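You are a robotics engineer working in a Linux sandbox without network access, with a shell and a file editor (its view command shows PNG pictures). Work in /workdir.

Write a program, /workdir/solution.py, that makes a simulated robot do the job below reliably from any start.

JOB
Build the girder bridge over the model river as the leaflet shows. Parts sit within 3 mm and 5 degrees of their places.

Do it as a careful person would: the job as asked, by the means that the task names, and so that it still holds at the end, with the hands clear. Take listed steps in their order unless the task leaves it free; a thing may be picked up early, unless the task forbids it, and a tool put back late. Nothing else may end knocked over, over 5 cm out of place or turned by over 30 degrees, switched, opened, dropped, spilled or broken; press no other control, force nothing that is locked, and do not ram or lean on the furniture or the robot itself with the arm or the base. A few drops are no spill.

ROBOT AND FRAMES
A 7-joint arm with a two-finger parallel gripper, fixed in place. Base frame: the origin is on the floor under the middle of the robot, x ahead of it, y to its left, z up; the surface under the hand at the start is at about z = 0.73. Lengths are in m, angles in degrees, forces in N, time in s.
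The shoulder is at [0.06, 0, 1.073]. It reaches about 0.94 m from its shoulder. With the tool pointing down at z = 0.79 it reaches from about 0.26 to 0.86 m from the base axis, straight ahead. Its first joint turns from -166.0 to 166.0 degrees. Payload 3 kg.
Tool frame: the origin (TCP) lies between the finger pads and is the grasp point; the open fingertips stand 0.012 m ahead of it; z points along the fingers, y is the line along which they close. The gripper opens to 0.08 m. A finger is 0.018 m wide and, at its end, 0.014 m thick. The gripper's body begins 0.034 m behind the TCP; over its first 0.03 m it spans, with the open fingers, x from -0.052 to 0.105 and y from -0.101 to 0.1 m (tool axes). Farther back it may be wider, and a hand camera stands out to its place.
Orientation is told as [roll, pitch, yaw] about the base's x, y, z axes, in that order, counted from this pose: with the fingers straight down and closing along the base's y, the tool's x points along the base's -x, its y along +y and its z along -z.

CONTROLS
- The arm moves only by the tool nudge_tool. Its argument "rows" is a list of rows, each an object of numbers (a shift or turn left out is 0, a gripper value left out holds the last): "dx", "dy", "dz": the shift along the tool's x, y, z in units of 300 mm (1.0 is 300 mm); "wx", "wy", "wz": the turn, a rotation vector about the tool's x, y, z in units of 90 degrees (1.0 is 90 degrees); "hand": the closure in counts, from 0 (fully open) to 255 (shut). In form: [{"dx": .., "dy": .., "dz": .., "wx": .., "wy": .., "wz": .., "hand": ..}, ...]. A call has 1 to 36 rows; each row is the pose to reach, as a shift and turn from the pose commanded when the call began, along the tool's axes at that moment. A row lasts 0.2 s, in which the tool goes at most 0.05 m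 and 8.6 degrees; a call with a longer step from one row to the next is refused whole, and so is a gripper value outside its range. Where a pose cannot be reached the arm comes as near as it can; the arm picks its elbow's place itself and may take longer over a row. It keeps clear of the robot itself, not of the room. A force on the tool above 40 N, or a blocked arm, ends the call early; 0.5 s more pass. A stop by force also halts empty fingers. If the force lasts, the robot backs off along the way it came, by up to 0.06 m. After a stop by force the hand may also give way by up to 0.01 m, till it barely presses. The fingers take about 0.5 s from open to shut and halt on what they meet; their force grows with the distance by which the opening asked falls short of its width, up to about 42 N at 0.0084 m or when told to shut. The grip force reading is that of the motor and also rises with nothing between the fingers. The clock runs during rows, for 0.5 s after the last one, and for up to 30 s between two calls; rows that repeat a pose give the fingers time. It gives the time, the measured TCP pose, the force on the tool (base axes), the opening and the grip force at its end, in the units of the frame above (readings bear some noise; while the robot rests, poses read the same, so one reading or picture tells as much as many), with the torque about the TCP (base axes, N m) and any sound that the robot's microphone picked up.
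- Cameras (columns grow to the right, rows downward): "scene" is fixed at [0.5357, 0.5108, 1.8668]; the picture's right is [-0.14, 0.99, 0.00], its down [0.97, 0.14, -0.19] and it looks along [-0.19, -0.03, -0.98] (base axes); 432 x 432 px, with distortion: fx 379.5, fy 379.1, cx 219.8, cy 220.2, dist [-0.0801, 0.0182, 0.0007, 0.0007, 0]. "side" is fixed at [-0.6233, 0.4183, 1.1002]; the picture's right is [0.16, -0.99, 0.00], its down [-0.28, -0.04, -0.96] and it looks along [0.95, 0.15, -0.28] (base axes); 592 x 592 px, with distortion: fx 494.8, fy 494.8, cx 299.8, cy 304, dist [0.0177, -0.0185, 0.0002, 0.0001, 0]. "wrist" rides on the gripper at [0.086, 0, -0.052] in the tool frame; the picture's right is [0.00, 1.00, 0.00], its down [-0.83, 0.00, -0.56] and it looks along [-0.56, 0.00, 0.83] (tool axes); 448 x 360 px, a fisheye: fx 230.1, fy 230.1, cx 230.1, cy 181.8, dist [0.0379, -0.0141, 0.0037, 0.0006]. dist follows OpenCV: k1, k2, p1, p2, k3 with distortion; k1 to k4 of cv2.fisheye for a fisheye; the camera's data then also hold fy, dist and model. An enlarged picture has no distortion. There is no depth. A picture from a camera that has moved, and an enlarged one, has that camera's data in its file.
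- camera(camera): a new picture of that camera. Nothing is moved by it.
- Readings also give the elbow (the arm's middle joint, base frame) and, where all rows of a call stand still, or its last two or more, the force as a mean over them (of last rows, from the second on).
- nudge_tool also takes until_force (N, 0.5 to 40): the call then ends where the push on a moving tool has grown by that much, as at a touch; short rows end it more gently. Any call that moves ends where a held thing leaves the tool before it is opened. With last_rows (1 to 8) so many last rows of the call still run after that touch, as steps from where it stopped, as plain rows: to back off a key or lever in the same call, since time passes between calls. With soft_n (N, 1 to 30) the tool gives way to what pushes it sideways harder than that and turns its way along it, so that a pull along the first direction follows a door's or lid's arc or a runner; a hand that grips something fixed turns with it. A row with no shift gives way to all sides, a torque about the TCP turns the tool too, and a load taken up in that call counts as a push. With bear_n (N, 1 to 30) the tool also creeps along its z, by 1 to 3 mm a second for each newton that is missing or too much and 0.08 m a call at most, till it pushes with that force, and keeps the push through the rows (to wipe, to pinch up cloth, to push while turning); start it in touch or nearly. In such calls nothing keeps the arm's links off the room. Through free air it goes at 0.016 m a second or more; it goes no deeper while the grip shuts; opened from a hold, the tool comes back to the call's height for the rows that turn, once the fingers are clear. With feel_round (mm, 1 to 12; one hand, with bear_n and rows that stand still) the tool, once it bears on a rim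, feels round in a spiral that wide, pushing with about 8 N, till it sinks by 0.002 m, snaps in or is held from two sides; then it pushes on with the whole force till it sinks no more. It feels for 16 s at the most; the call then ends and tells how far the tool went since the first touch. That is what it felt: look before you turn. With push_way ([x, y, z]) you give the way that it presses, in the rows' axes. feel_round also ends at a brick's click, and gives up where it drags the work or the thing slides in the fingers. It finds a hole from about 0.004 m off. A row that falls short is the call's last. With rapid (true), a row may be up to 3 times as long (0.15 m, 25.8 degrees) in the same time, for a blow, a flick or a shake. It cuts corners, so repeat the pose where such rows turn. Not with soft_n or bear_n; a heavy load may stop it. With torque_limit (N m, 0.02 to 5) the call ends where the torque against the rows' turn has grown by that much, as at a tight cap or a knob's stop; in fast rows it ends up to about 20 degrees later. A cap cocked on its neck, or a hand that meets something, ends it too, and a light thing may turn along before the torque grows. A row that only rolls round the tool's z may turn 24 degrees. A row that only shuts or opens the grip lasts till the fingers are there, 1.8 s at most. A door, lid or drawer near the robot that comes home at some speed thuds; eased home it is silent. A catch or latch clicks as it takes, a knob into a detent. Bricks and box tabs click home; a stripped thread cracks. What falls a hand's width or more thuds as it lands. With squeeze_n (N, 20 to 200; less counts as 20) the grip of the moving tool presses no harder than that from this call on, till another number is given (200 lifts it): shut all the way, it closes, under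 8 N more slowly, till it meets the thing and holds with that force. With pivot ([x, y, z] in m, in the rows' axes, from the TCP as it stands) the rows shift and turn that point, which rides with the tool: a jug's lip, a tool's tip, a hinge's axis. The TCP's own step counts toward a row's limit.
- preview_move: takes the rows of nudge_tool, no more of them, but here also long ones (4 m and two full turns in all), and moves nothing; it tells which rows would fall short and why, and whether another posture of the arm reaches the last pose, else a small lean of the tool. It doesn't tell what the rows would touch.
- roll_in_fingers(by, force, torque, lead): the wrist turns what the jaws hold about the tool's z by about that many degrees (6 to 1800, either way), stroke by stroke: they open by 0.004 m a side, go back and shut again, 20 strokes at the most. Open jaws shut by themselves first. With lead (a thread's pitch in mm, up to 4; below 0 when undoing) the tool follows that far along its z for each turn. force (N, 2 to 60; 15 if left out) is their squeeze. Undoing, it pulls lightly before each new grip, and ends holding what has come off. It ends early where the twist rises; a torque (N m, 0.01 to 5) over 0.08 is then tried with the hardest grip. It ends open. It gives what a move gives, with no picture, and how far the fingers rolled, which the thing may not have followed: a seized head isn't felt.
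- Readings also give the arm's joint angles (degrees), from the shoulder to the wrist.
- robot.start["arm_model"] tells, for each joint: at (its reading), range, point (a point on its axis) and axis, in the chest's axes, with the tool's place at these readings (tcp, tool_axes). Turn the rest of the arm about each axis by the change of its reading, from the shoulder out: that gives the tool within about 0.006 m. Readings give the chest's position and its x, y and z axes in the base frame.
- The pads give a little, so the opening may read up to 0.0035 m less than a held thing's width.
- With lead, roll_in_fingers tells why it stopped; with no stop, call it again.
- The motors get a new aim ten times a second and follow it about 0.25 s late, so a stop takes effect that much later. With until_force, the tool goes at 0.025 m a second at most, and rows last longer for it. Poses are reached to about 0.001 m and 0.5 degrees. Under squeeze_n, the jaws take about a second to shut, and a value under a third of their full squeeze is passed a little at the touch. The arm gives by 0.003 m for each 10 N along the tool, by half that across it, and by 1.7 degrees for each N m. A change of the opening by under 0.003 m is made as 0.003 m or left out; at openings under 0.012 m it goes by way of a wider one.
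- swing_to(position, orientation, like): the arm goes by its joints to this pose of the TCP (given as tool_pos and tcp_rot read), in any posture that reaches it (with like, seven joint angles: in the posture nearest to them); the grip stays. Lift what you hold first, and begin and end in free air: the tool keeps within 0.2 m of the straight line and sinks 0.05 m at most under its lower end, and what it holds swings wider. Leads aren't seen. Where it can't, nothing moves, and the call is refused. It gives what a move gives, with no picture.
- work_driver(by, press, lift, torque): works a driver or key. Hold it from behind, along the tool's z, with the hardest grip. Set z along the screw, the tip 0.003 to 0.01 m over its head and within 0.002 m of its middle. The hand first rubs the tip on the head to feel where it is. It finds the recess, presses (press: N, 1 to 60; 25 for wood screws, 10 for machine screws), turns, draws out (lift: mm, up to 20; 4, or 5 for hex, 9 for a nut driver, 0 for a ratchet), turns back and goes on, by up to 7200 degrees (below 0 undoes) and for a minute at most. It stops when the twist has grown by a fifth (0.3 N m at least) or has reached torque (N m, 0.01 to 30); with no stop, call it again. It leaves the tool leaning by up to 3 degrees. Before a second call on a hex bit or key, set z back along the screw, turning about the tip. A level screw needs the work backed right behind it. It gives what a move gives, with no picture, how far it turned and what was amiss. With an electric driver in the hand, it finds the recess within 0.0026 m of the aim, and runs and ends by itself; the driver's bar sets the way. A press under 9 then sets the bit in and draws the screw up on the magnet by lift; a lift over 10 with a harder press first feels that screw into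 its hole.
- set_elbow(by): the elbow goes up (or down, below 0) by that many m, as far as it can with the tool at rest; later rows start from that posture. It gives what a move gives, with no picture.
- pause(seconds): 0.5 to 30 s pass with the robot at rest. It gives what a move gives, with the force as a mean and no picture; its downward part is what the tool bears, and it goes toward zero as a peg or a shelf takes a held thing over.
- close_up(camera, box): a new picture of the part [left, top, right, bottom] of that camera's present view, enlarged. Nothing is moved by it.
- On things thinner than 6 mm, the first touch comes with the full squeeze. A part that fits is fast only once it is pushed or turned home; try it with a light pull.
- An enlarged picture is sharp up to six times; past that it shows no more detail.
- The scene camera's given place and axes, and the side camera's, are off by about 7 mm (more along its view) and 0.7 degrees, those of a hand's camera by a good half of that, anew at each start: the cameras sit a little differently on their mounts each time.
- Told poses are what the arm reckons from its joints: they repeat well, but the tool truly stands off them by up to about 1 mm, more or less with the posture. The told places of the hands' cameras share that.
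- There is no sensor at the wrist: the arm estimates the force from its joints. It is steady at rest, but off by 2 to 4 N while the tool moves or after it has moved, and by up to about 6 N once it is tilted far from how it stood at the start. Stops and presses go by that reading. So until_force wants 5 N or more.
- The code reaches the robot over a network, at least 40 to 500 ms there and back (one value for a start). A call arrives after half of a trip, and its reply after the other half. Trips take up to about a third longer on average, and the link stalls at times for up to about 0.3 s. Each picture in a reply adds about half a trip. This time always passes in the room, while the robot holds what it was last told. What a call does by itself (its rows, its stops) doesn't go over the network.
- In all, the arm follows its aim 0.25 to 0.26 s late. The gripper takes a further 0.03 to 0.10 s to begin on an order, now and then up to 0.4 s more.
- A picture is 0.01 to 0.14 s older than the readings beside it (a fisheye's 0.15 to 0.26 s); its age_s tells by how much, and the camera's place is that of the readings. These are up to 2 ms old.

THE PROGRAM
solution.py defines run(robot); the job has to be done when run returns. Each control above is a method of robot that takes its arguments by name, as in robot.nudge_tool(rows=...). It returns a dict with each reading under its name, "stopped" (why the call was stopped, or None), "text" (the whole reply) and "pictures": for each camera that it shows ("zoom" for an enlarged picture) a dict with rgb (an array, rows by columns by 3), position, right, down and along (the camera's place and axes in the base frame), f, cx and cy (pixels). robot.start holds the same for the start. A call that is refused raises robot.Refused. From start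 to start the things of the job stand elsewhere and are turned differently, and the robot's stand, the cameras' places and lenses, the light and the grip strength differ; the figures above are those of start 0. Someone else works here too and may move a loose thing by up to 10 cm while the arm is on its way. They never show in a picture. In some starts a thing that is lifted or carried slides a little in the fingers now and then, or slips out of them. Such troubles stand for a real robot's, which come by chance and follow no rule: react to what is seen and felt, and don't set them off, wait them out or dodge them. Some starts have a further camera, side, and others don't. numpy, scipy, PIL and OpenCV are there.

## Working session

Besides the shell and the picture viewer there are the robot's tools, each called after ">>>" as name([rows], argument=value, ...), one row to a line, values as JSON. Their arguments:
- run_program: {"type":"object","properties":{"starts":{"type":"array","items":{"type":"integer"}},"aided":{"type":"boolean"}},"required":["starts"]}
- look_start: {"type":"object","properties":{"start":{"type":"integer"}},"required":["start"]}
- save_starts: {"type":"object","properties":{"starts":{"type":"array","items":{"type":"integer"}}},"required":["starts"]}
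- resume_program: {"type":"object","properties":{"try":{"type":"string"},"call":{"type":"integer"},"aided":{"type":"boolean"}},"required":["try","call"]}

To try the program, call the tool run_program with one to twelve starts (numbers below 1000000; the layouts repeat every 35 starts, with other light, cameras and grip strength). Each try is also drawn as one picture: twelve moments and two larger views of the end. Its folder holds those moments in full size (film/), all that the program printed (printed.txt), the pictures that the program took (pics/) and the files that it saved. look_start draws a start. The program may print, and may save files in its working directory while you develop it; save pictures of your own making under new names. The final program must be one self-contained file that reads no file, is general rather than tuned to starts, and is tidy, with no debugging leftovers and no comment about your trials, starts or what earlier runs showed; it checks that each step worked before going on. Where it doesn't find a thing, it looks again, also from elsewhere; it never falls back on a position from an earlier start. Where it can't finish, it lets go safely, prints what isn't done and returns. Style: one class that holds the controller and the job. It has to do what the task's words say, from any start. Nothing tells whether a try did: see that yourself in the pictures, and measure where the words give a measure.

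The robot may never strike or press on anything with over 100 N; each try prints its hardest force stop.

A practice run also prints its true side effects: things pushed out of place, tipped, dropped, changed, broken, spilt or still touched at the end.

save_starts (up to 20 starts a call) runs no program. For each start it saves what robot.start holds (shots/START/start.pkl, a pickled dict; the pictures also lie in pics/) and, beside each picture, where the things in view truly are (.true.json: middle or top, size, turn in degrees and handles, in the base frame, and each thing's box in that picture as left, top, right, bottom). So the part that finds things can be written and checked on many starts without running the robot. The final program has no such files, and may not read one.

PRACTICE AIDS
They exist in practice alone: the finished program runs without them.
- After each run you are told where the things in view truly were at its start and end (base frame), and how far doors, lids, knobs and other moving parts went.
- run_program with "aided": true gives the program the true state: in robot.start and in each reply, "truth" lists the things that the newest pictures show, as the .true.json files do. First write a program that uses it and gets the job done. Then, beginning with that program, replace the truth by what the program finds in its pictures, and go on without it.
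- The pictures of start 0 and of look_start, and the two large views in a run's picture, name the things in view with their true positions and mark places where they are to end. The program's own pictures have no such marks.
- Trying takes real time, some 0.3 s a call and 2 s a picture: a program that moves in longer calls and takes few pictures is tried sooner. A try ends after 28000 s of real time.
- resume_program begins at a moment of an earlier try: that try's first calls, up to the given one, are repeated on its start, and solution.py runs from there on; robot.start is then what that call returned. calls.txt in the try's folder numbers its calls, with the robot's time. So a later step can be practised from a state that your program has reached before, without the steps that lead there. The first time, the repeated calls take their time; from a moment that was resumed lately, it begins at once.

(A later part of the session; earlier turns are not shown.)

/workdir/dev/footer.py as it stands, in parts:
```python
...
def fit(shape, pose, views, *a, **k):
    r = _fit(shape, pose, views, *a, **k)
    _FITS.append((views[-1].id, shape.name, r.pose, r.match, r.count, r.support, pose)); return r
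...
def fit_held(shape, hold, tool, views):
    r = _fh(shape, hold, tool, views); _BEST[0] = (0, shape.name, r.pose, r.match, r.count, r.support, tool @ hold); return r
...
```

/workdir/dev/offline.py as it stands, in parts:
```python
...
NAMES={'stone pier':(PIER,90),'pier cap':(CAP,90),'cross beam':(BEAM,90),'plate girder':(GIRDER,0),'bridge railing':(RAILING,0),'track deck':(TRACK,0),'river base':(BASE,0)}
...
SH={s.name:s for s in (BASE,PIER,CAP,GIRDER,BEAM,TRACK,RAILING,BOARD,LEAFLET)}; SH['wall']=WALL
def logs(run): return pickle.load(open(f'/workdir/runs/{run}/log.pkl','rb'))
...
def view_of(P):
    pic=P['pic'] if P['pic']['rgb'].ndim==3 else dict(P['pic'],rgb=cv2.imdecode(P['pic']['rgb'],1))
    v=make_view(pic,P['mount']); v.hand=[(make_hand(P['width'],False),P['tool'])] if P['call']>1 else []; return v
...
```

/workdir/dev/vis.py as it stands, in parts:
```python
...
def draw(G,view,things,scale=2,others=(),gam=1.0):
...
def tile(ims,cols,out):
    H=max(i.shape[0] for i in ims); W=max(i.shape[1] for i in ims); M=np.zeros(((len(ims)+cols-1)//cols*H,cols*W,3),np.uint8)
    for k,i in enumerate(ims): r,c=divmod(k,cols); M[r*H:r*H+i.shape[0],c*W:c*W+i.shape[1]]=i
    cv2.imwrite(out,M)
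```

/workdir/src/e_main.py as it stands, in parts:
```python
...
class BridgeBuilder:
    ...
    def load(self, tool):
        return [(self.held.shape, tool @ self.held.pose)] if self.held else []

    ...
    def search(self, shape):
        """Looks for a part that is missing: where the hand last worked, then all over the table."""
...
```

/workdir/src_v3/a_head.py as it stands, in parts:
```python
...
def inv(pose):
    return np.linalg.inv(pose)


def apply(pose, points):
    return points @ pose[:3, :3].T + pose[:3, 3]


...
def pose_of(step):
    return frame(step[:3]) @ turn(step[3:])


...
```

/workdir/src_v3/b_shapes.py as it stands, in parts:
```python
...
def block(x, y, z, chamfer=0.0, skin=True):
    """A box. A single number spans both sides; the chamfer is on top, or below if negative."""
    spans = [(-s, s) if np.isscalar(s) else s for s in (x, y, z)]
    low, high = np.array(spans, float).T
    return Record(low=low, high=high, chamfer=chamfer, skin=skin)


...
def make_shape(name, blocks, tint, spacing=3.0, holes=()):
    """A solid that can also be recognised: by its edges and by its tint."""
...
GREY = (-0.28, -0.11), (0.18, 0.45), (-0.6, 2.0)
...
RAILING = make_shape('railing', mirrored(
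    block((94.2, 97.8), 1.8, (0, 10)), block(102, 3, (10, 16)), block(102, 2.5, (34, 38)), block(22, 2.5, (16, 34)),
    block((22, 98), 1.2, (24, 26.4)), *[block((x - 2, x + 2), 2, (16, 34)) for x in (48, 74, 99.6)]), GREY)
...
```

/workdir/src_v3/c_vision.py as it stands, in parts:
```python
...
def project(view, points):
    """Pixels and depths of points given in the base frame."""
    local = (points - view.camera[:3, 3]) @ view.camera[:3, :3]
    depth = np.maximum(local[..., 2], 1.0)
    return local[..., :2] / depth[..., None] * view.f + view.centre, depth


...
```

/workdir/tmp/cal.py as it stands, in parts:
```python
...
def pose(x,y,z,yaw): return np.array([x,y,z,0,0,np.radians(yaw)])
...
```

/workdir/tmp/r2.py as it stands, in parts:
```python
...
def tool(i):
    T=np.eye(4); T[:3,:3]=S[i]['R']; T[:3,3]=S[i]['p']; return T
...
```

View /workdir/tmp/a.png

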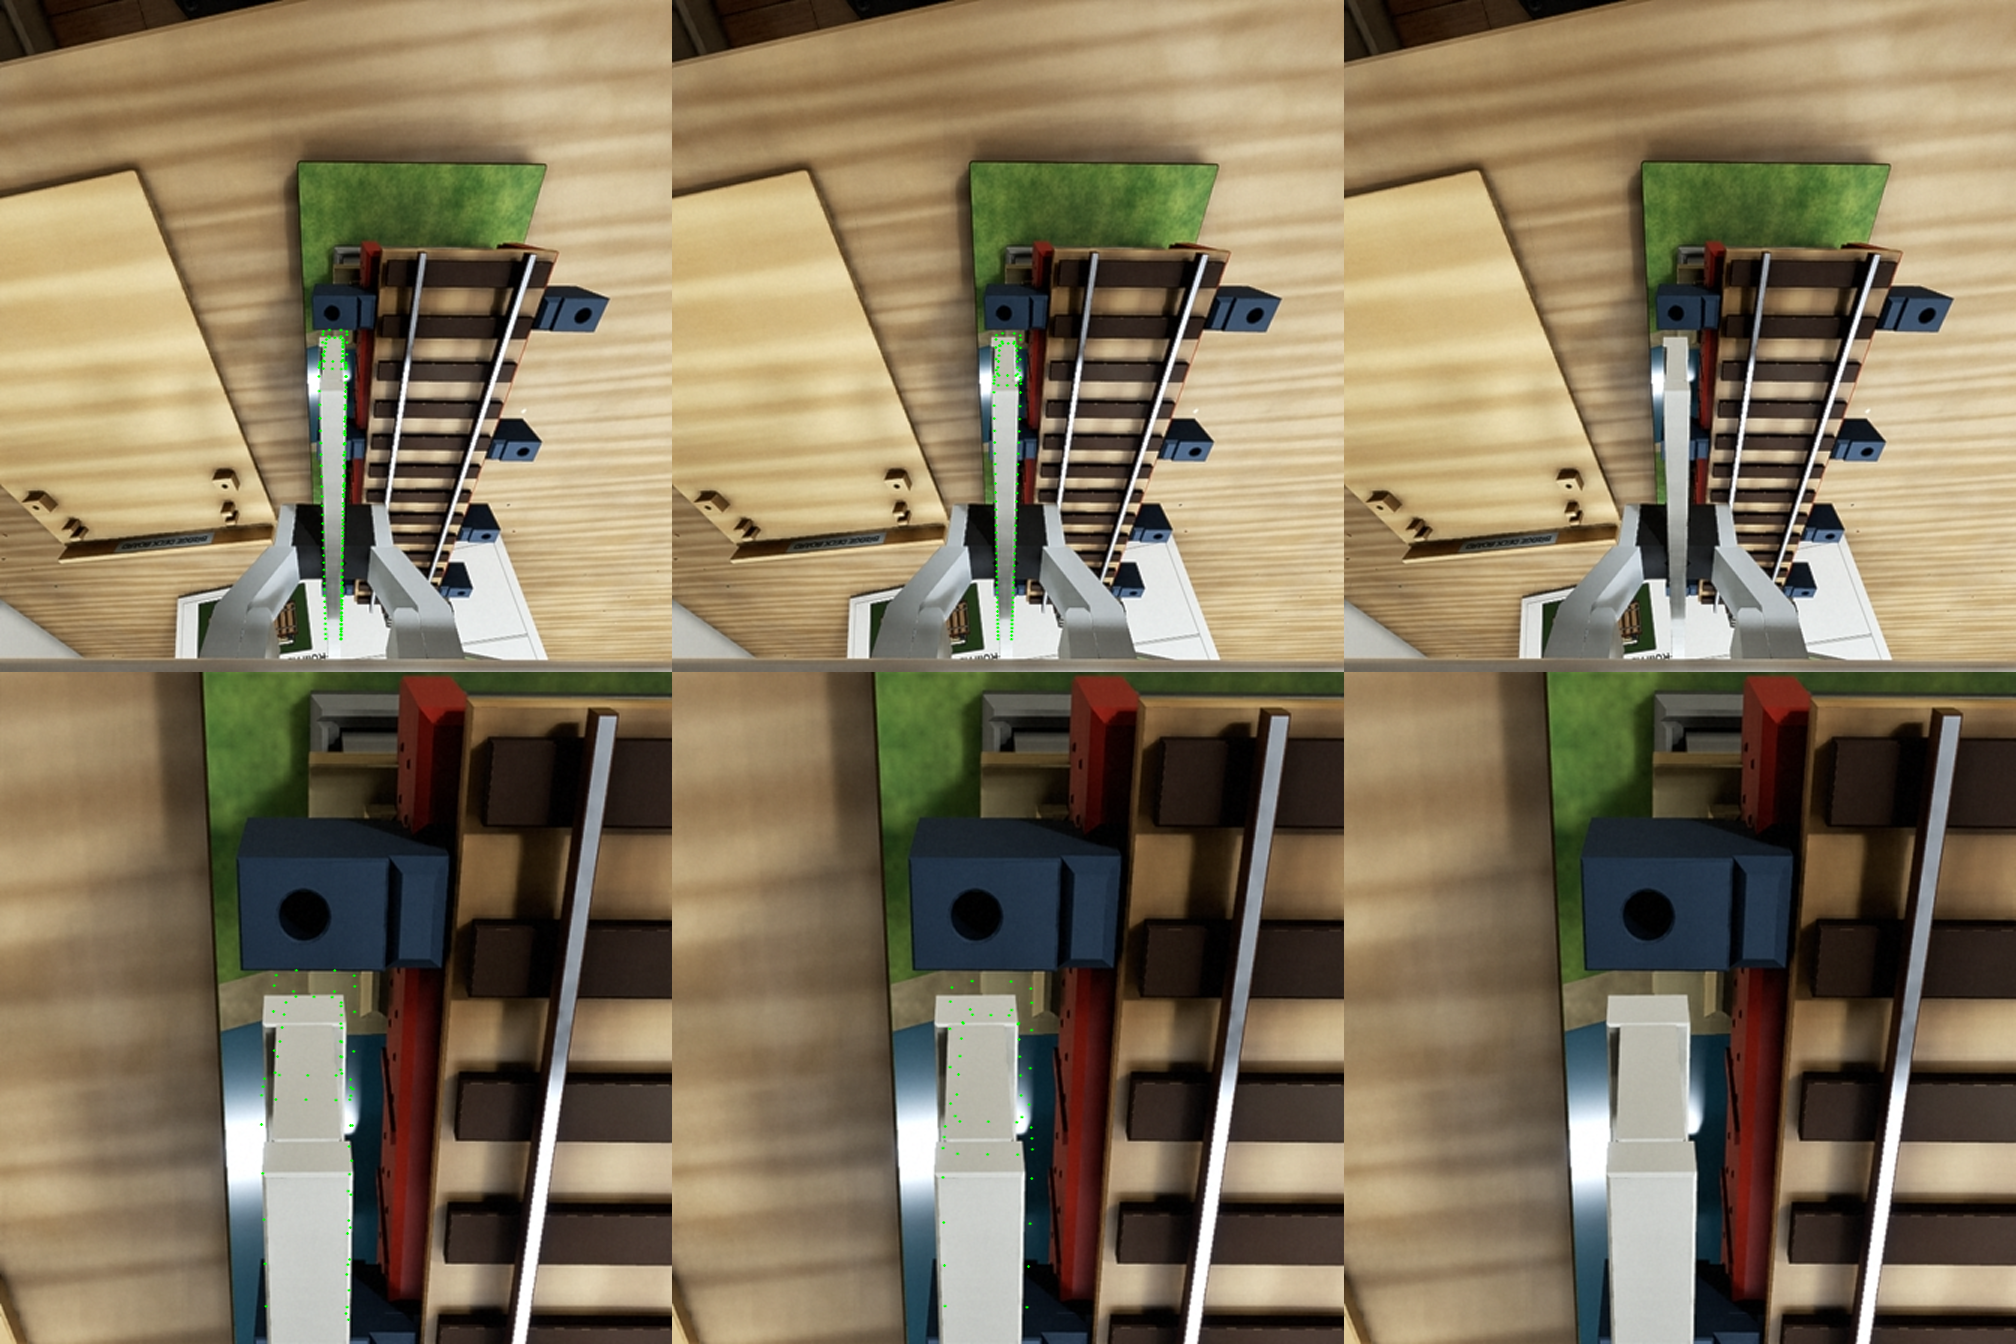

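```bash
cd /workdir && cat > tmp/mkset.py <<'E'
# collects all pictures in which a hold was measured, with the prior and the truth
import sys,re; sys.path.insert(0,'/workdir/dev')
from offline import *
S=[]
for d in sorted(sum([glob.glob(f'/workdir/runs/{r}*') for r in sys.argv[1:]],[])):
    run=d.split('/')[-1]; P,_=logs(run); last=None
    for l in open(d+'/log.txt'):
        m=re.search(r' pic (\d+)',l)
        if m: last=int(m[1])
        m=re.search(r'  hold \[(.*?)\] m=([\d.]+)',l)
        if m:
            st=P[last].get('state')
            if not st or not st['held']: continue
            ids=[last-1,last] if P[last]['where']=='magnify' else [last]
            step=np.array(m[1].split(),float); name=st['held'][0]; sh=SH[name]
            est=st['tool']@st['held'][1]; c=apply(est,sh.middle)
            T=[t for t in P[last]['truth'] or [] if t['name'] in NAMES and NAMES[t['name']][0] is sh]
            T=min(T,key=lambda t:np.linalg.norm(np.multiply(t['centre'],1000)-c),default=None)
            if T is None or np.linalg.norm(np.multiply(T['centre'],1000)-c)>25: T=None
            S.append(dict(run=run,ids=ids,pics=[P[i] for i in ids],name=name,prior=inv(pose_of(step))@st['held'][1],est=st['held'][1],tool=st['tool'],truth=T,match=float(m[2]),first=P[ids[0]-1]['where'] not in('measure','magnify')))
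pickle.dump(S,open('/workdir/tmp/holds.pkl','wb')); print(len(S))
E
python tmp/mkset.py 017 021
cat > tmp/h7.py <<'E'
import sys; sys.path.insert(0,'/workdir/dev')
from offline import *
S=pickle.load(open('/workdir/tmp/holds.pkl','rb'))
def err(s,pose):
    T=s['truth']; sh=SH[s['name']]
    if T is None: return 'no truth'
    d=(apply(pose,sh.middle)-np.multiply(T['centre'],1000))@pose[:3,:3]
    return f"x{d[0]:5.1f} z{d[2]:5.1f} tilt{np.degrees(np.arccos(min(pose[2,2],1))):5.1f}/{T['tilt']}"
if __name__=='__main__':
  for k,s in enumerate(S):
    if s['name']=='railing': print(k,s['run'][-3:],s['ids'],'F' if s['first'] else ' ','prior',err(s,s['tool']@s['prior']),' est',err(s,s['tool']@s['est']),s['match'])
E
python tmp/h7.py
```

```text
411
26 124 [99, 100] F prior x  1.6 z -0.7 tilt  0.3/2  est x  1.3 z  1.1 tilt  1.7/2 0.7
27 124 [101, 102]   prior x  0.9 z  1.2 tilt  0.2/0  est x  0.8 z  0.8 tilt  0.2/0 0.73
28 124 [107, 108] F prior x -1.4 z  0.6 tilt  0.4/0  est x -1.8 z  0.8 tilt  0.4/0 0.67
29 124 [109, 110]   prior x -1.6 z  0.7 tilt  0.3/0  est x -1.3 z  0.8 tilt  0.2/0 0.7
62 131 [84, 85] F prior x  0.8 z  0.9 tilt  0.6/2  est x  1.0 z  1.3 tilt  1.5/2 0.66
63 131 [86, 87]   prior x  1.0 z  0.6 tilt  0.2/0  est x  1.0 z  1.0 tilt  0.3/0 0.67
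64 131 [92, 93] F prior x -0.4 z -0.3 tilt  0.4/1  est x -0.2 z  0.5 tilt  1.2/1 0.66
65 131 [94, 95]   prior x -0.4 z  0.5 tilt  0.4/1  est x -0.1 z  1.5 tilt  0.3/1 0.63
89 132 [86, 87] F prior x -1.8 z -0.2 tilt  0.2/0  est x -1.3 z  0.3 tilt  0.4/0 0.72
90 132 [88, 89]   prior x -0.9 z  1.0 tilt  0.1/0  est x -1.0 z  0.9 tilt  0.0/0 0.74
91 132 [94, 95] F prior x -1.7 z -0.0 tilt  0.2/0  est x -1.1 z  1.0 tilt  0.2/0 0.7
92 132 [96, 97]   prior x -0.6 z  0.9 tilt  0.1/0  est x -0.7 z  0.8 tilt  0.2/0 0.72
221 126 [107, 108] F prior x -0.9 z -0.4 tilt  0.5/1  est x -0.1 z  2.9 tilt  0.5/1 0.71
222 126 [109, 110]   prior x  0.1 z  2.6 tilt  0.4/1  est x  0.2 z  3.1 tilt  0.5/1 0.73
223 126 [111, 112]   prior x  0.9 z  3.1 tilt  0.4/0  est x  0.7 z  2.7 tilt  0.6/0 0.79
224 126 [117, 118] F prior x -0.4 z  0.4 tilt  0.0/0  est x  1.9 z -3.9 tilt  4.9/0 0.64
225 126 [119, 120]   prior x  2.7 z -4.0 tilt  0.1/5  est x  0.8 z  1.9 tilt  5.5/5 0.77
226 126 [121, 122]   prior x  0.9 z  2.1 tilt  0.2/0  est x  0.9 z  2.2 tilt  0.3/0 0.73
260 136 [102, 103] F prior x -1.8 z  0.3 tilt  0.2/0  est x -1.2 z  2.5 tilt  0.7/0 0.66
261 136 [104, 105]   prior x -0.2 z  2.2 tilt  0.2/0  est x -0.1 z  2.8 tilt  0.3/0 0.72
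262 136 [110, 111] F prior x -0.4 z  0.6 tilt  0.2/0  est x -0.7 z  1.3 tilt  0.4/0 0.59
263 136 [112, 113]   prior x -1.2 z  1.2 tilt  0.3/0  est x -0.9 z  2.7 tilt  0.5/0 0.63
264 136 [114, 115]   prior x -0.6 z  2.9 tilt  0.2/0  est x -0.6 z  2.9 tilt  0.3/0 0.65
290 140 [86, 87] F prior x  0.1 z  0.8 tilt  0.1/1  est x  0.9 z  7.3 tilt  4.6/1 0.62
291 140 [88, 89]   prior x  1.1 z  6.1 tilt  0.2/5  est x  5.4 z  8.5 tilt  2.4/5 0.63
292 140 [90, 91]   prior x  6.1 z  7.8 tilt  0.4/4  est x  6.3 z 16.1 tilt  8.6/4 0.77
293 140 [92, 93]   prior x  9.5 z 10.2 tilt  0.2/4  est x  3.3 z 13.5 tilt  3.7/4 0.86
294 140 [94, 95]   prior x  5.9 z  7.8 tilt  0.3/1  est x -0.2 z  8.1 tilt  3.6/1 0.92
295 140 [96, 97]   prior x  1.1 z  6.4 tilt  0.4/0  est x -0.4 z  4.4 tilt  0.7/0 0.96
296 140 [98, 99]   prior x -0.2 z  3.3 tilt  0.4/1  est x -0.9 z  3.1 tilt  1.4/1 0.93
297 140 [100, 101]   prior x -1.0 z  3.3 tilt  0.2/2  est x -0.9 z  3.6 tilt  0.6/2 0.96
298 140 [102, 103]   prior x -0.4 z  2.9 tilt  0.5/0  est x -0.3 z  1.8 tilt  0.3/0 0.94
299 140 [108, 109] F prior x -0.1 z  0.3 tilt  0.1/0  est x -0.3 z  1.3 tilt  0.4/0 0.56
300 140 [110, 111]   prior x -0.4 z  2.0 tilt  0.3/0  est x -0.6 z  1.4 tilt  0.3/0 0.57
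301 140 [112, 113]   prior x -0.7 z  0.5 tilt  0.3/1  est x -0.7 z  1.3 tilt  0.0/1 0.58
302 140 [124, 125] F prior x  0.4 z -9.0 tilt 90.2/90  est x -6.0 z -4.1 tilt 84.1/90 0.48
303 140 [132, 133] F prior x -2.4 z -0.6 tilt  0.4/1  est x  2.5 z -1.0 tilt  3.1/1 0.63
304 140 [134, 135]   prior x  1.9 z -1.1 tilt  0.4/3  est x -1.9 z -5.6 tilt  2.2/3 0.62
305 140 [136, 137]   prior x -2.7 z -5.0 tilt  0.1/5  est x -1.0 z -3.1 tilt  3.1/5 0.72
306 140 [138, 139]   prior x -1.2 z -3.6 tilt  0.3/3  est x -0.1 z -4.9 tilt  0.7/3 0.73
307 140 [148, 149] F prior x -0.2 z  0.2 tilt  0.3/1  est x  0.1 z  3.0 tilt  1.2/1 0.64
308 140 [150, 151]   prior x -0.1 z  3.3 tilt  0.3/1  est x -0.0 z  2.5 tilt  0.0/1 0.63
309 140 [152, 153]   prior x  0.6 z  2.1 tilt  0.2/0  est x  0.5 z  2.1 tilt  0.3/0 0.64
310 140 [158, 159] F prior x  0.3 z-10.4 tilt 90.0/90  est x -4.0 z 11.3 tilt 98.1/90 0.53
311 140 [166, 167] F prior x -0.1 z 10.1 tilt  0.4/1  est x -0.0 z  1.9 tilt  1.0/1 0.63
312 140 [168, 169]   prior x  0.1 z  1.6 tilt  0.3/0  est x  0.1 z  1.6 tilt  0.2/0 0.64
347 143 [141, 142] F prior x  1.2 z  0.6 tilt  0.1/1  est x  1.7 z  2.6 tilt  0.9/1 0.77
348 143 [143, 144]   prior x  2.6 z  2.2 tilt  0.4/0  est x  2.6 z  2.6 tilt  0.5/0 0.78
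349 143 [145, 146]   prior x  2.2 z  2.8 tilt  0.5/0  est x  2.2 z  2.5 tilt  0.5/0 0.81
350 143 [151, 152] F prior x  0.5 z -0.5 tilt  0.5/0  est x  1.4 z  2.2 tilt  0.6/0 0.75
351 143 [153, 154]   prior x  2.3 z  1.5 tilt  0.3/1  est x  2.5 z  2.5 tilt  0.1/1 0.76
376 167 [95, 96] F prior x -0.4 z  0.2 tilt  0.5/1  est x -0.0 z  2.4 tilt  1.0/1 0.63
377 167 [97, 98]   prior x -0.3 z  2.1 tilt  0.1/0  est x -0.1 z  2.8 tilt  0.2/0 0.62
378 167 [103, 104] F prior x -0.7 z -0.7 tilt  0.2/1  est x -0.1 z  1.7 tilt  1.0/1 0.6
379 167 [105, 106]   prior x  0.4 z  1.5 tilt  0.1/0  est x  0.5 z  2.3 tilt  0.3/0 0.65
406 174 [85, 86] F prior x -0.6 z -0.6 tilt  0.4/1  est x  0.1 z  3.6 tilt  1.3/1 0.75
407 174 [87, 88]   prior x -0.2 z  4.2 tilt  0.2/1  est x  0.1 z  5.3 tilt  0.5/1 0.71
408 174 [89, 90]   prior x  0.1 z  4.1 tilt  0.8/1  est x -0.0 z  3.1 tilt  0.7/1 0.79
409 174 [95, 96] F prior x -1.0 z -0.2 tilt  0.1/0  est x -0.4 z  1.9 tilt  0.6/0 0.65
410 174 [97, 98]   prior x -0.6 z  2.6 tilt  0.2/0  est x -0.4 z  3.6 tilt  0.5/0 0.74
```

```bash
cd /workdir && cat > tmp/h8.py <<'E'
import sys; sys.path.insert(0,'/workdir/dev'); sys.path.insert(0,'/workdir/tmp')
from h7 import *
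ims=[]
for k in map(int,sys.argv[2:]):
    s=S[k]; v=view_of(s['pics'][-1]); pose=s['tool']@s[sys.argv[1]]
    for T in ([],[(RAILING,pose)]):
        im=draw(G,v,T,2.5,others=T,gam=1.6)
        c=project(v,apply(pose,RAILING.middle+X*RAILING.high*np.sign(s['prior'][0,0])))[0]*2.5
        im=im[int(c[1])-300:int(c[1])+340,int(c[0])-120:int(c[0])+120].copy(); cv2.putText(im,str(k),(3,14),0,.5,(0,255,255)); ims.append(im)
tile(ims,8,'/workdir/tmp/a.png')
E
python tmp/h8.py prior 28 89 224 260 299 350 378 409
```

```text
(no output)
```

View /workdir/tmp/a.png

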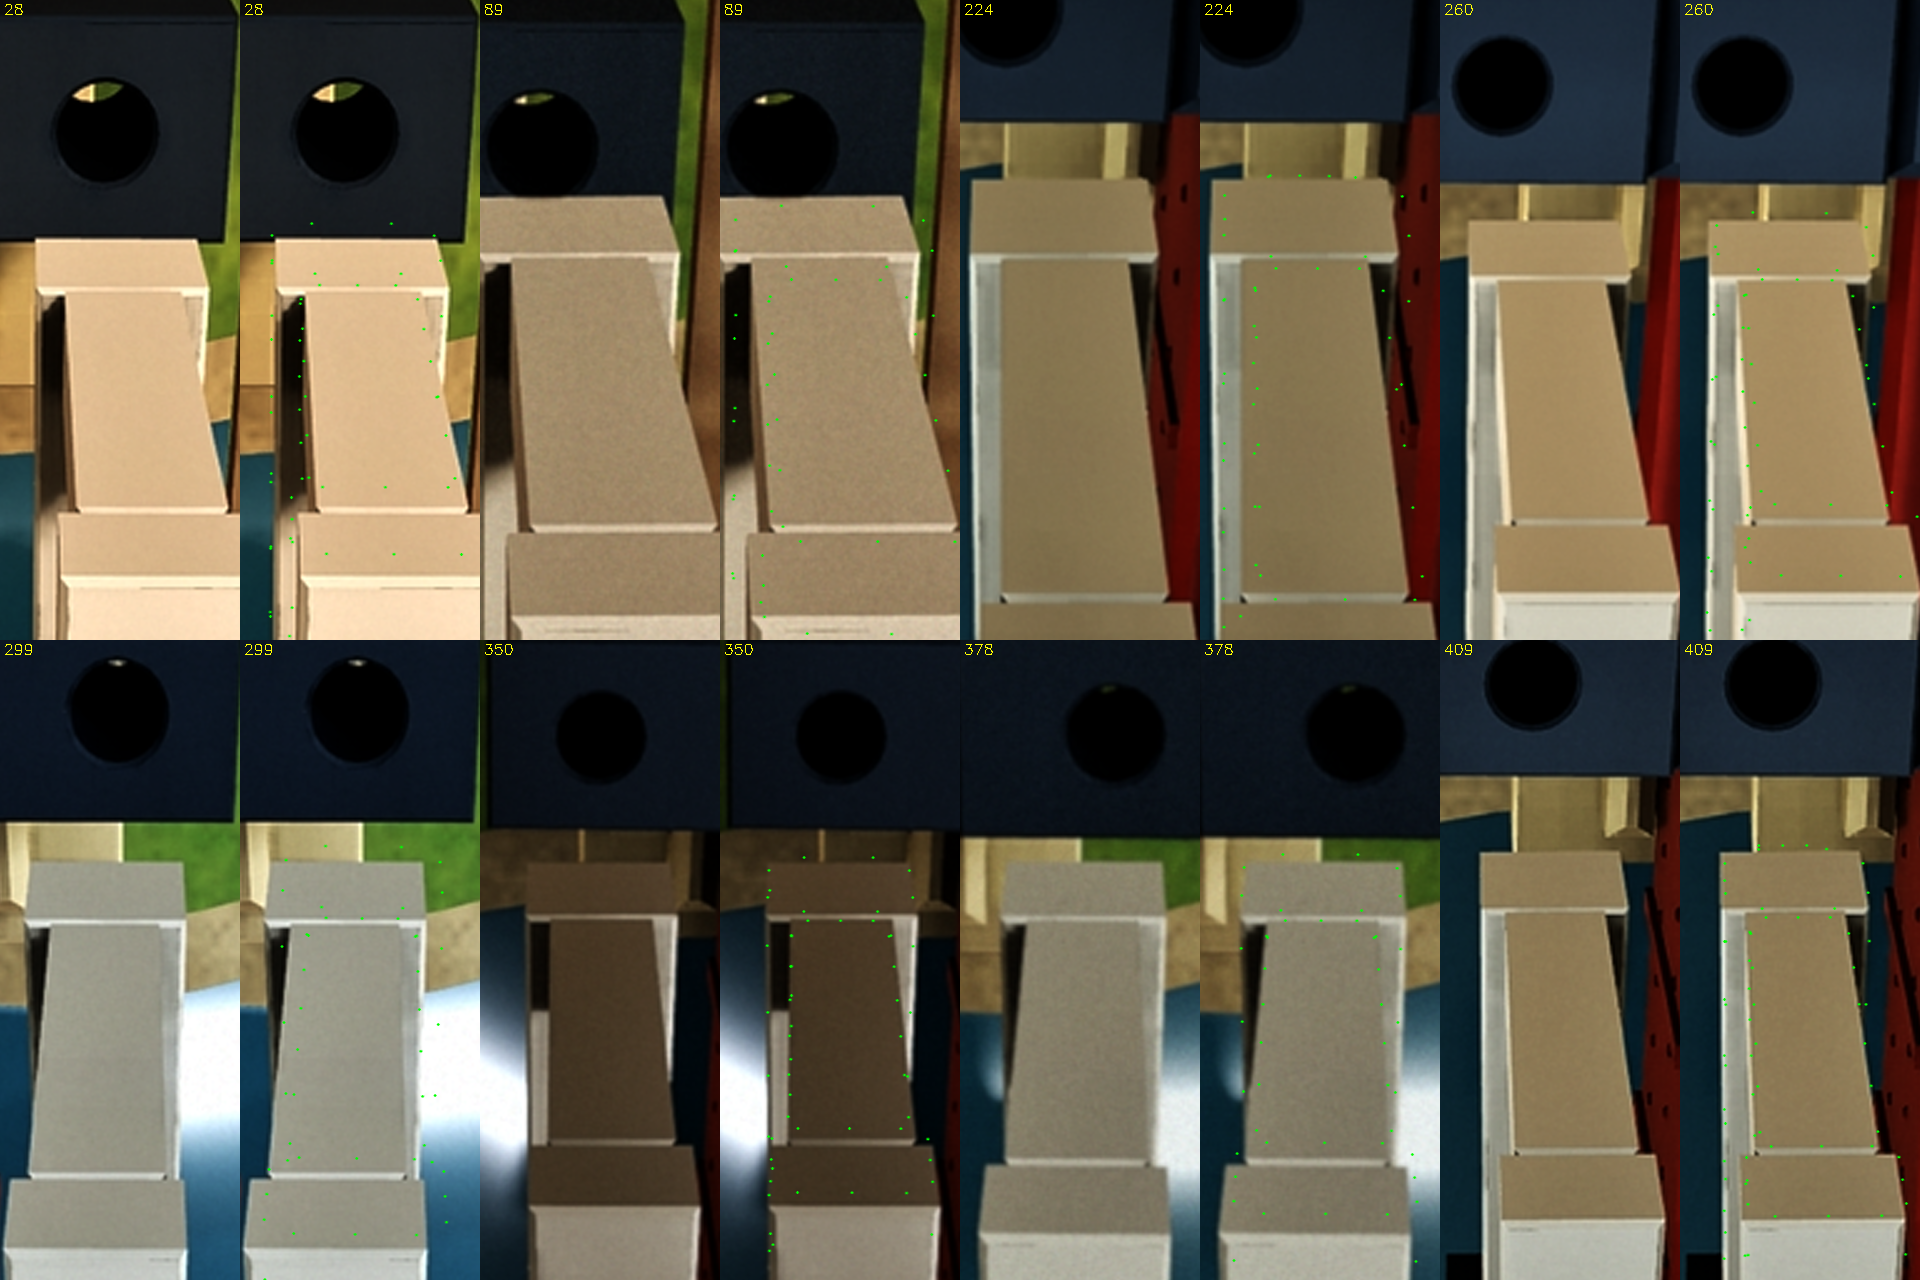

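```bash
cd /workdir && cat > tmp/h9.py <<'E'
import sys; sys.path.insert(0,'/workdir/dev'); sys.path.insert(0,'/workdir/tmp')
from h7 import *
def mk(c=.4,w=(3,2,2.5),z=(10.4,16,16.4,34,34.4,38),xp=102):
    sh=make_shape('railing end',[block(102,w[0],z[0:2],c),block(xp,w[1],z[2:4],c),block(102,w[2],z[4:6],c)],GREY,0.8)
    keep=abs(sh.points[:,0])>101
    sh.points,sh.ways=sh.points[keep],sh.ways[keep]
    return sh
END=mk()
def est(s,END=END):
    vs=[view_of(p) for p in s['pics']]; tool=s['tool']
    side=fit(RAILING,tool@s['prior'],vs[:1],(.01,1,.01,.4,.01,.4),1.2,tool)
    return fit_held(END,inv(tool)@side.pose,tool,vs[1:]),vs
if __name__=='__main__':
  ims=[]
  for k,s in enumerate(S):
    if s['name']=='railing' and s['truth'] and s['truth']['tilt']<80:
        t0=time.time(); r,vs=est(s)
        print(k,s['run'][-3:],'F' if s['first'] else ' ','prior',err(s,s['tool']@s['prior']),' old',err(s,s['tool']@s['est']),' new',err(s,r.pose),f'{r.match:.2f} {r.count} {time.time()-t0:.1f}s',flush=True)
        if k in (28,89,224,260,290,299,350,378,409,221,303,406,292,294,307,62):
            v=vs[1]; T=[(END,r.pose)]; im=draw(G,v,T,2.5,others=T,gam=1.3)
            c=project(v,apply(r.pose,RAILING.middle+X*RAILING.high*np.sign(s['prior'][0,0])))[0]*2.5
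            im=im[max(int(c[1])-300,0):int(c[1])+340,int(c[0])-120:int(c[0])+120].copy(); cv2.putText(im,str(k),(3,14),0,.5,(0,255,255)); ims.append(im)
  tile(ims,8,'/workdir/tmp/a.png')
E
python tmp/h9.py
```

```text
26 124 F prior x  1.6 z -0.7 tilt  0.3/2  old x  1.3 z  1.1 tilt  1.7/2  new x  1.4 z  0.6 tilt  1.7/2 0.68 297 0.9s
27 124   prior x  0.9 z  1.2 tilt  0.2/0  old x  0.8 z  0.8 tilt  0.2/0  new x  0.9 z  1.1 tilt  0.2/0 0.68 297 0.9s
28 124 F prior x -1.4 z  0.6 tilt  0.4/0  old x -1.8 z  0.8 tilt  0.4/0  new x -1.5 z  1.5 tilt  0.4/0 0.59 297 0.8s
29 124   prior x -1.6 z  0.7 tilt  0.3/0  old x -1.3 z  0.8 tilt  0.2/0  new x -1.4 z  0.7 tilt  0.2/0 0.66 297 0.8s
62 131 F prior x  0.8 z  0.9 tilt  0.6/2  old x  1.0 z  1.3 tilt  1.5/2  new x  1.0 z  0.8 tilt  1.6/2 0.58 300 0.8s
63 131   prior x  1.0 z  0.6 tilt  0.2/0  old x  1.0 z  1.0 tilt  0.3/0  new x  1.1 z  1.5 tilt  0.4/0 0.61 300 0.8s
64 131 F prior x -0.4 z -0.3 tilt  0.4/1  old x -0.2 z  0.5 tilt  1.2/1  new x  0.1 z  1.7 tilt  1.3/1 0.60 300 0.8s
65 131   prior x -0.4 z  0.5 tilt  0.4/1  old x -0.1 z  1.5 tilt  0.3/1  new x  0.1 z  1.7 tilt  0.3/1 0.52 300 0.8s
89 132 F prior x -1.8 z -0.2 tilt  0.2/0  old x -1.3 z  0.3 tilt  0.4/0  new x -1.4 z -0.4 tilt  0.4/0 0.68 297 0.9s
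90 132   prior x -0.9 z  1.0 tilt  0.1/0  old x -1.0 z  0.9 tilt  0.0/0  new x -0.9 z  1.3 tilt  0.1/0 0.67 297 0.9s
91 132 F prior x -1.7 z -0.0 tilt  0.2/0  old x -1.1 z  1.0 tilt  0.2/0  new x -1.0 z  2.2 tilt  0.4/0 0.69 297 1.0s
92 132   prior x -0.6 z  0.9 tilt  0.1/0  old x -0.7 z  0.8 tilt  0.2/0  new x -0.5 z  2.2 tilt  0.3/0 0.67 297 1.0s
221 126 F prior x -0.9 z -0.4 tilt  0.5/1  old x -0.1 z  2.9 tilt  0.5/1  new x -0.9 z -0.6 tilt  0.7/1 0.70 320 0.8s
222 126   prior x  0.1 z  2.6 tilt  0.4/1  old x  0.2 z  3.1 tilt  0.5/1  new x  0.3 z  2.5 tilt  0.3/1 0.72 300 0.8s
223 126   prior x  0.9 z  3.1 tilt  0.4/0  old x  0.7 z  2.7 tilt  0.6/0  new x  0.9 z  2.9 tilt  0.5/0 0.70 300 0.8s
224 126 F prior x -0.4 z  0.4 tilt  0.0/0  old x  1.9 z -3.9 tilt  4.9/0  new x -0.3 z  1.1 tilt  0.5/0 0.65 254 0.8s
225 126   prior x  2.7 z -4.0 tilt  0.1/5  old x  0.8 z  1.9 tilt  5.5/5  new x  0.5 z -1.1 tilt  4.0/5 0.79 190 0.7s
226 126   prior x  0.9 z  2.1 tilt  0.2/0  old x  0.9 z  2.2 tilt  0.3/0  new x  0.7 z  1.5 tilt  0.2/0 0.73 252 0.7s
260 136 F prior x -1.8 z  0.3 tilt  0.2/0  old x -1.2 z  2.5 tilt  0.7/0  new x -1.6 z  0.8 tilt  0.3/0 0.62 299 0.8s
261 136   prior x -0.2 z  2.2 tilt  0.2/0  old x -0.1 z  2.8 tilt  0.3/0  new x -0.3 z  1.9 tilt  0.2/0 0.66 299 0.9s
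262 136 F prior x -0.4 z  0.6 tilt  0.2/0  old x -0.7 z  1.3 tilt  0.4/0  new x -0.6 z  1.2 tilt  0.3/0 0.58 299 0.8s
263 136   prior x -1.2 z  1.2 tilt  0.3/0  old x -0.9 z  2.7 tilt  0.5/0  new x -1.0 z  1.6 tilt  0.4/0 0.59 299 0.8s
264 136   prior x -0.6 z  2.9 tilt  0.2/0  old x -0.6 z  2.9 tilt  0.3/0  new x -0.6 z  1.9 tilt  0.4/0 0.61 299 0.8s
290 140 F prior x  0.1 z  0.8 tilt  0.1/1  old x  0.9 z  7.3 tilt  4.6/1  new x -0.1 z  3.3 tilt  1.5/1 0.54 300 0.7s
291 140   prior x  1.1 z  6.1 tilt  0.2/5  old x  5.4 z  8.5 tilt  2.4/5  new x  0.4 z  4.3 tilt  3.9/5 0.55 300 0.7s
292 140   prior x  6.1 z  7.8 tilt  0.4/4  old x  6.3 z 16.1 tilt  8.6/4  new x -3.1 z 14.1 tilt 13.9/4 0.90 210 0.5s
293 140   prior x  9.5 z 10.2 tilt  0.2/4  old x  3.3 z 13.5 tilt  3.7/4  new x  3.1 z 10.6 tilt  4.0/4 0.78 212 0.4s
294 140   prior x  5.9 z  7.8 tilt  0.3/1  old x -0.2 z  8.1 tilt  3.6/1  new x -0.2 z  6.8 tilt  3.3/1 0.89 215 0.5s
295 140   prior x  1.1 z  6.4 tilt  0.4/0  old x -0.4 z  4.4 tilt  0.7/0  new x -0.4 z  5.9 tilt  0.7/0 0.91 210 0.4s
296 140   prior x -0.2 z  3.3 tilt  0.4/1  old x -0.9 z  3.1 tilt  1.4/1  new x -0.4 z  2.7 tilt  0.0/1 0.89 210 0.4s
297 140   prior x -1.0 z  3.3 tilt  0.2/2  old x -0.9 z  3.6 tilt  0.6/2  new x -0.5 z  1.5 tilt  1.5/2 0.89 210 0.4s
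298 140   prior x -0.4 z  2.9 tilt  0.5/0  old x -0.3 z  1.8 tilt  0.3/0  new x -0.2 z  1.2 tilt  0.5/0 0.90 210 0.4s
299 140 F prior x -0.1 z  0.3 tilt  0.1/0  old x -0.3 z  1.3 tilt  0.4/0  new x -0.3 z  1.4 tilt  0.3/0 0.59 300 0.8s
300 140   prior x -0.4 z  2.0 tilt  0.3/0  old x -0.6 z  1.4 tilt  0.3/0  new x -0.1 z  3.2 tilt  0.6/0 0.57 300 0.8s
301 140   prior x -0.7 z  0.5 tilt  0.3/1  old x -0.7 z  1.3 tilt  0.0/1  new x -0.8 z  0.3 tilt  0.4/1 0.56 300 0.7s
303 140 F prior x -2.4 z -0.6 tilt  0.4/1  old x  2.5 z -1.0 tilt  3.1/1  new x -1.6 z  1.3 tilt  0.8/1 0.67 182 0.7s
304 140   prior x  1.9 z -1.1 tilt  0.4/3  old x -1.9 z -5.6 tilt  2.2/3  new x -1.0 z -1.8 tilt  2.3/3 0.72 255 0.7s
305 140   prior x -2.7 z -5.0 tilt  0.1/5  old x -1.0 z -3.1 tilt  3.1/5  new x -0.8 z -1.3 tilt  4.1/5 0.75 238 0.7s
306 140   prior x -1.2 z -3.6 tilt  0.3/3  old x -0.1 z -4.9 tilt  0.7/3  new x -1.3 z -1.1 tilt  1.3/3 0.73 184 0.7s
307 140 F prior x -0.2 z  0.2 tilt  0.3/1  old x  0.1 z  3.0 tilt  1.2/1  new x  0.1 z  2.2 tilt  1.0/1 0.52 300 0.7s
308 140   prior x -0.1 z  3.3 tilt  0.3/1  old x -0.0 z  2.5 tilt  0.0/1  new x  0.4 z  0.2 tilt  0.8/1 0.52 300 0.7s
309 140   prior x  0.6 z  2.1 tilt  0.2/0  old x  0.5 z  2.1 tilt  0.3/0  new x  0.4 z  2.7 tilt  0.4/0 0.53 300 0.7s
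311 140 F prior x -0.1 z 10.1 tilt  0.4/1  old x -0.0 z  1.9 tilt  1.0/1  new x -0.5 z  3.5 tilt  0.9/1 0.55 300 0.6s
312 140   prior x  0.1 z  1.6 tilt  0.3/0  old x  0.1 z  1.6 tilt  0.2/0  new x -0.2 z  2.4 tilt  0.1/0 0.61 300 0.6s
347 143 F prior x  1.2 z  0.6 tilt  0.1/1  old x  1.7 z  2.6 tilt  0.9/1  new x  1.5 z  1.6 tilt  0.9/1 0.79 300 0.7s
348 143   prior x  2.6 z  2.2 tilt  0.4/0  old x  2.6 z  2.6 tilt  0.5/0  new x  2.6 z  2.2 tilt  0.4/0 0.81 300 0.7s
349 143   prior x  2.2 z  2.8 tilt  0.5/0  old x  2.2 z  2.5 tilt  0.5/0  new x  2.2 z  2.8 tilt  0.6/0 0.81 300 0.7s
350 143 F prior x  0.5 z -0.5 tilt  0.5/0  old x  1.4 z  2.2 tilt  0.6/0  new x  1.2 z  1.3 tilt  0.3/0 0.74 300 0.6s
351 143   prior x  2.3 z  1.5 tilt  0.3/1  old x  2.5 z  2.5 tilt  0.1/1  new x  2.3 z  1.6 tilt  0.3/1 0.78 300 0.7s
376 167 F prior x -0.4 z  0.2 tilt  0.5/1  old x -0.0 z  2.4 tilt  1.0/1  new x  0.3 z  3.8 tilt  1.2/1 0.63 300 0.7s
377 167   prior x -0.3 z  2.1 tilt  0.1/0  old x -0.1 z  2.8 tilt  0.2/0  new x  0.0 z  3.3 tilt  0.2/0 0.61 300 0.7s
378 167 F prior x -0.7 z -0.7 tilt  0.2/1  old x -0.1 z  1.7 tilt  1.0/1  new x  0.1 z  2.6 tilt  1.1/1 0.57 300 0.7s
379 167   prior x  0.4 z  1.5 tilt  0.1/0  old x  0.5 z  2.3 tilt  0.3/0  new x  0.6 z  2.2 tilt  0.2/0 0.60 300 0.7s
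406 174 F prior x -0.6 z -0.6 tilt  0.4/1  old x  0.1 z  3.6 tilt  1.3/1  new x  0.1 z  2.8 tilt  1.0/1 0.71 300 0.7s
407 174   prior x -0.2 z  4.2 tilt  0.2/1  old x  0.1 z  5.3 tilt  0.5/1  new x  0.1 z  3.8 tilt  0.3/1 0.73 300 0.7s
408 174   prior x  0.1 z  4.1 tilt  0.8/1  old x -0.0 z  3.1 tilt  0.7/1  new x  0.3 z  4.0 tilt  0.9/1 0.69 300 0.7s
409 174 F prior x -1.0 z -0.2 tilt  0.1/0  old x -0.4 z  1.9 tilt  0.6/0  new x -0.4 z  1.1 tilt  0.2/0 0.67 300 0.7s
410 174   prior x -0.6 z  2.6 tilt  0.2/0  old x -0.4 z  3.6 tilt  0.5/0  new x -0.3 z  2.8 tilt  0.3/0 0.71 300 0.7s
```

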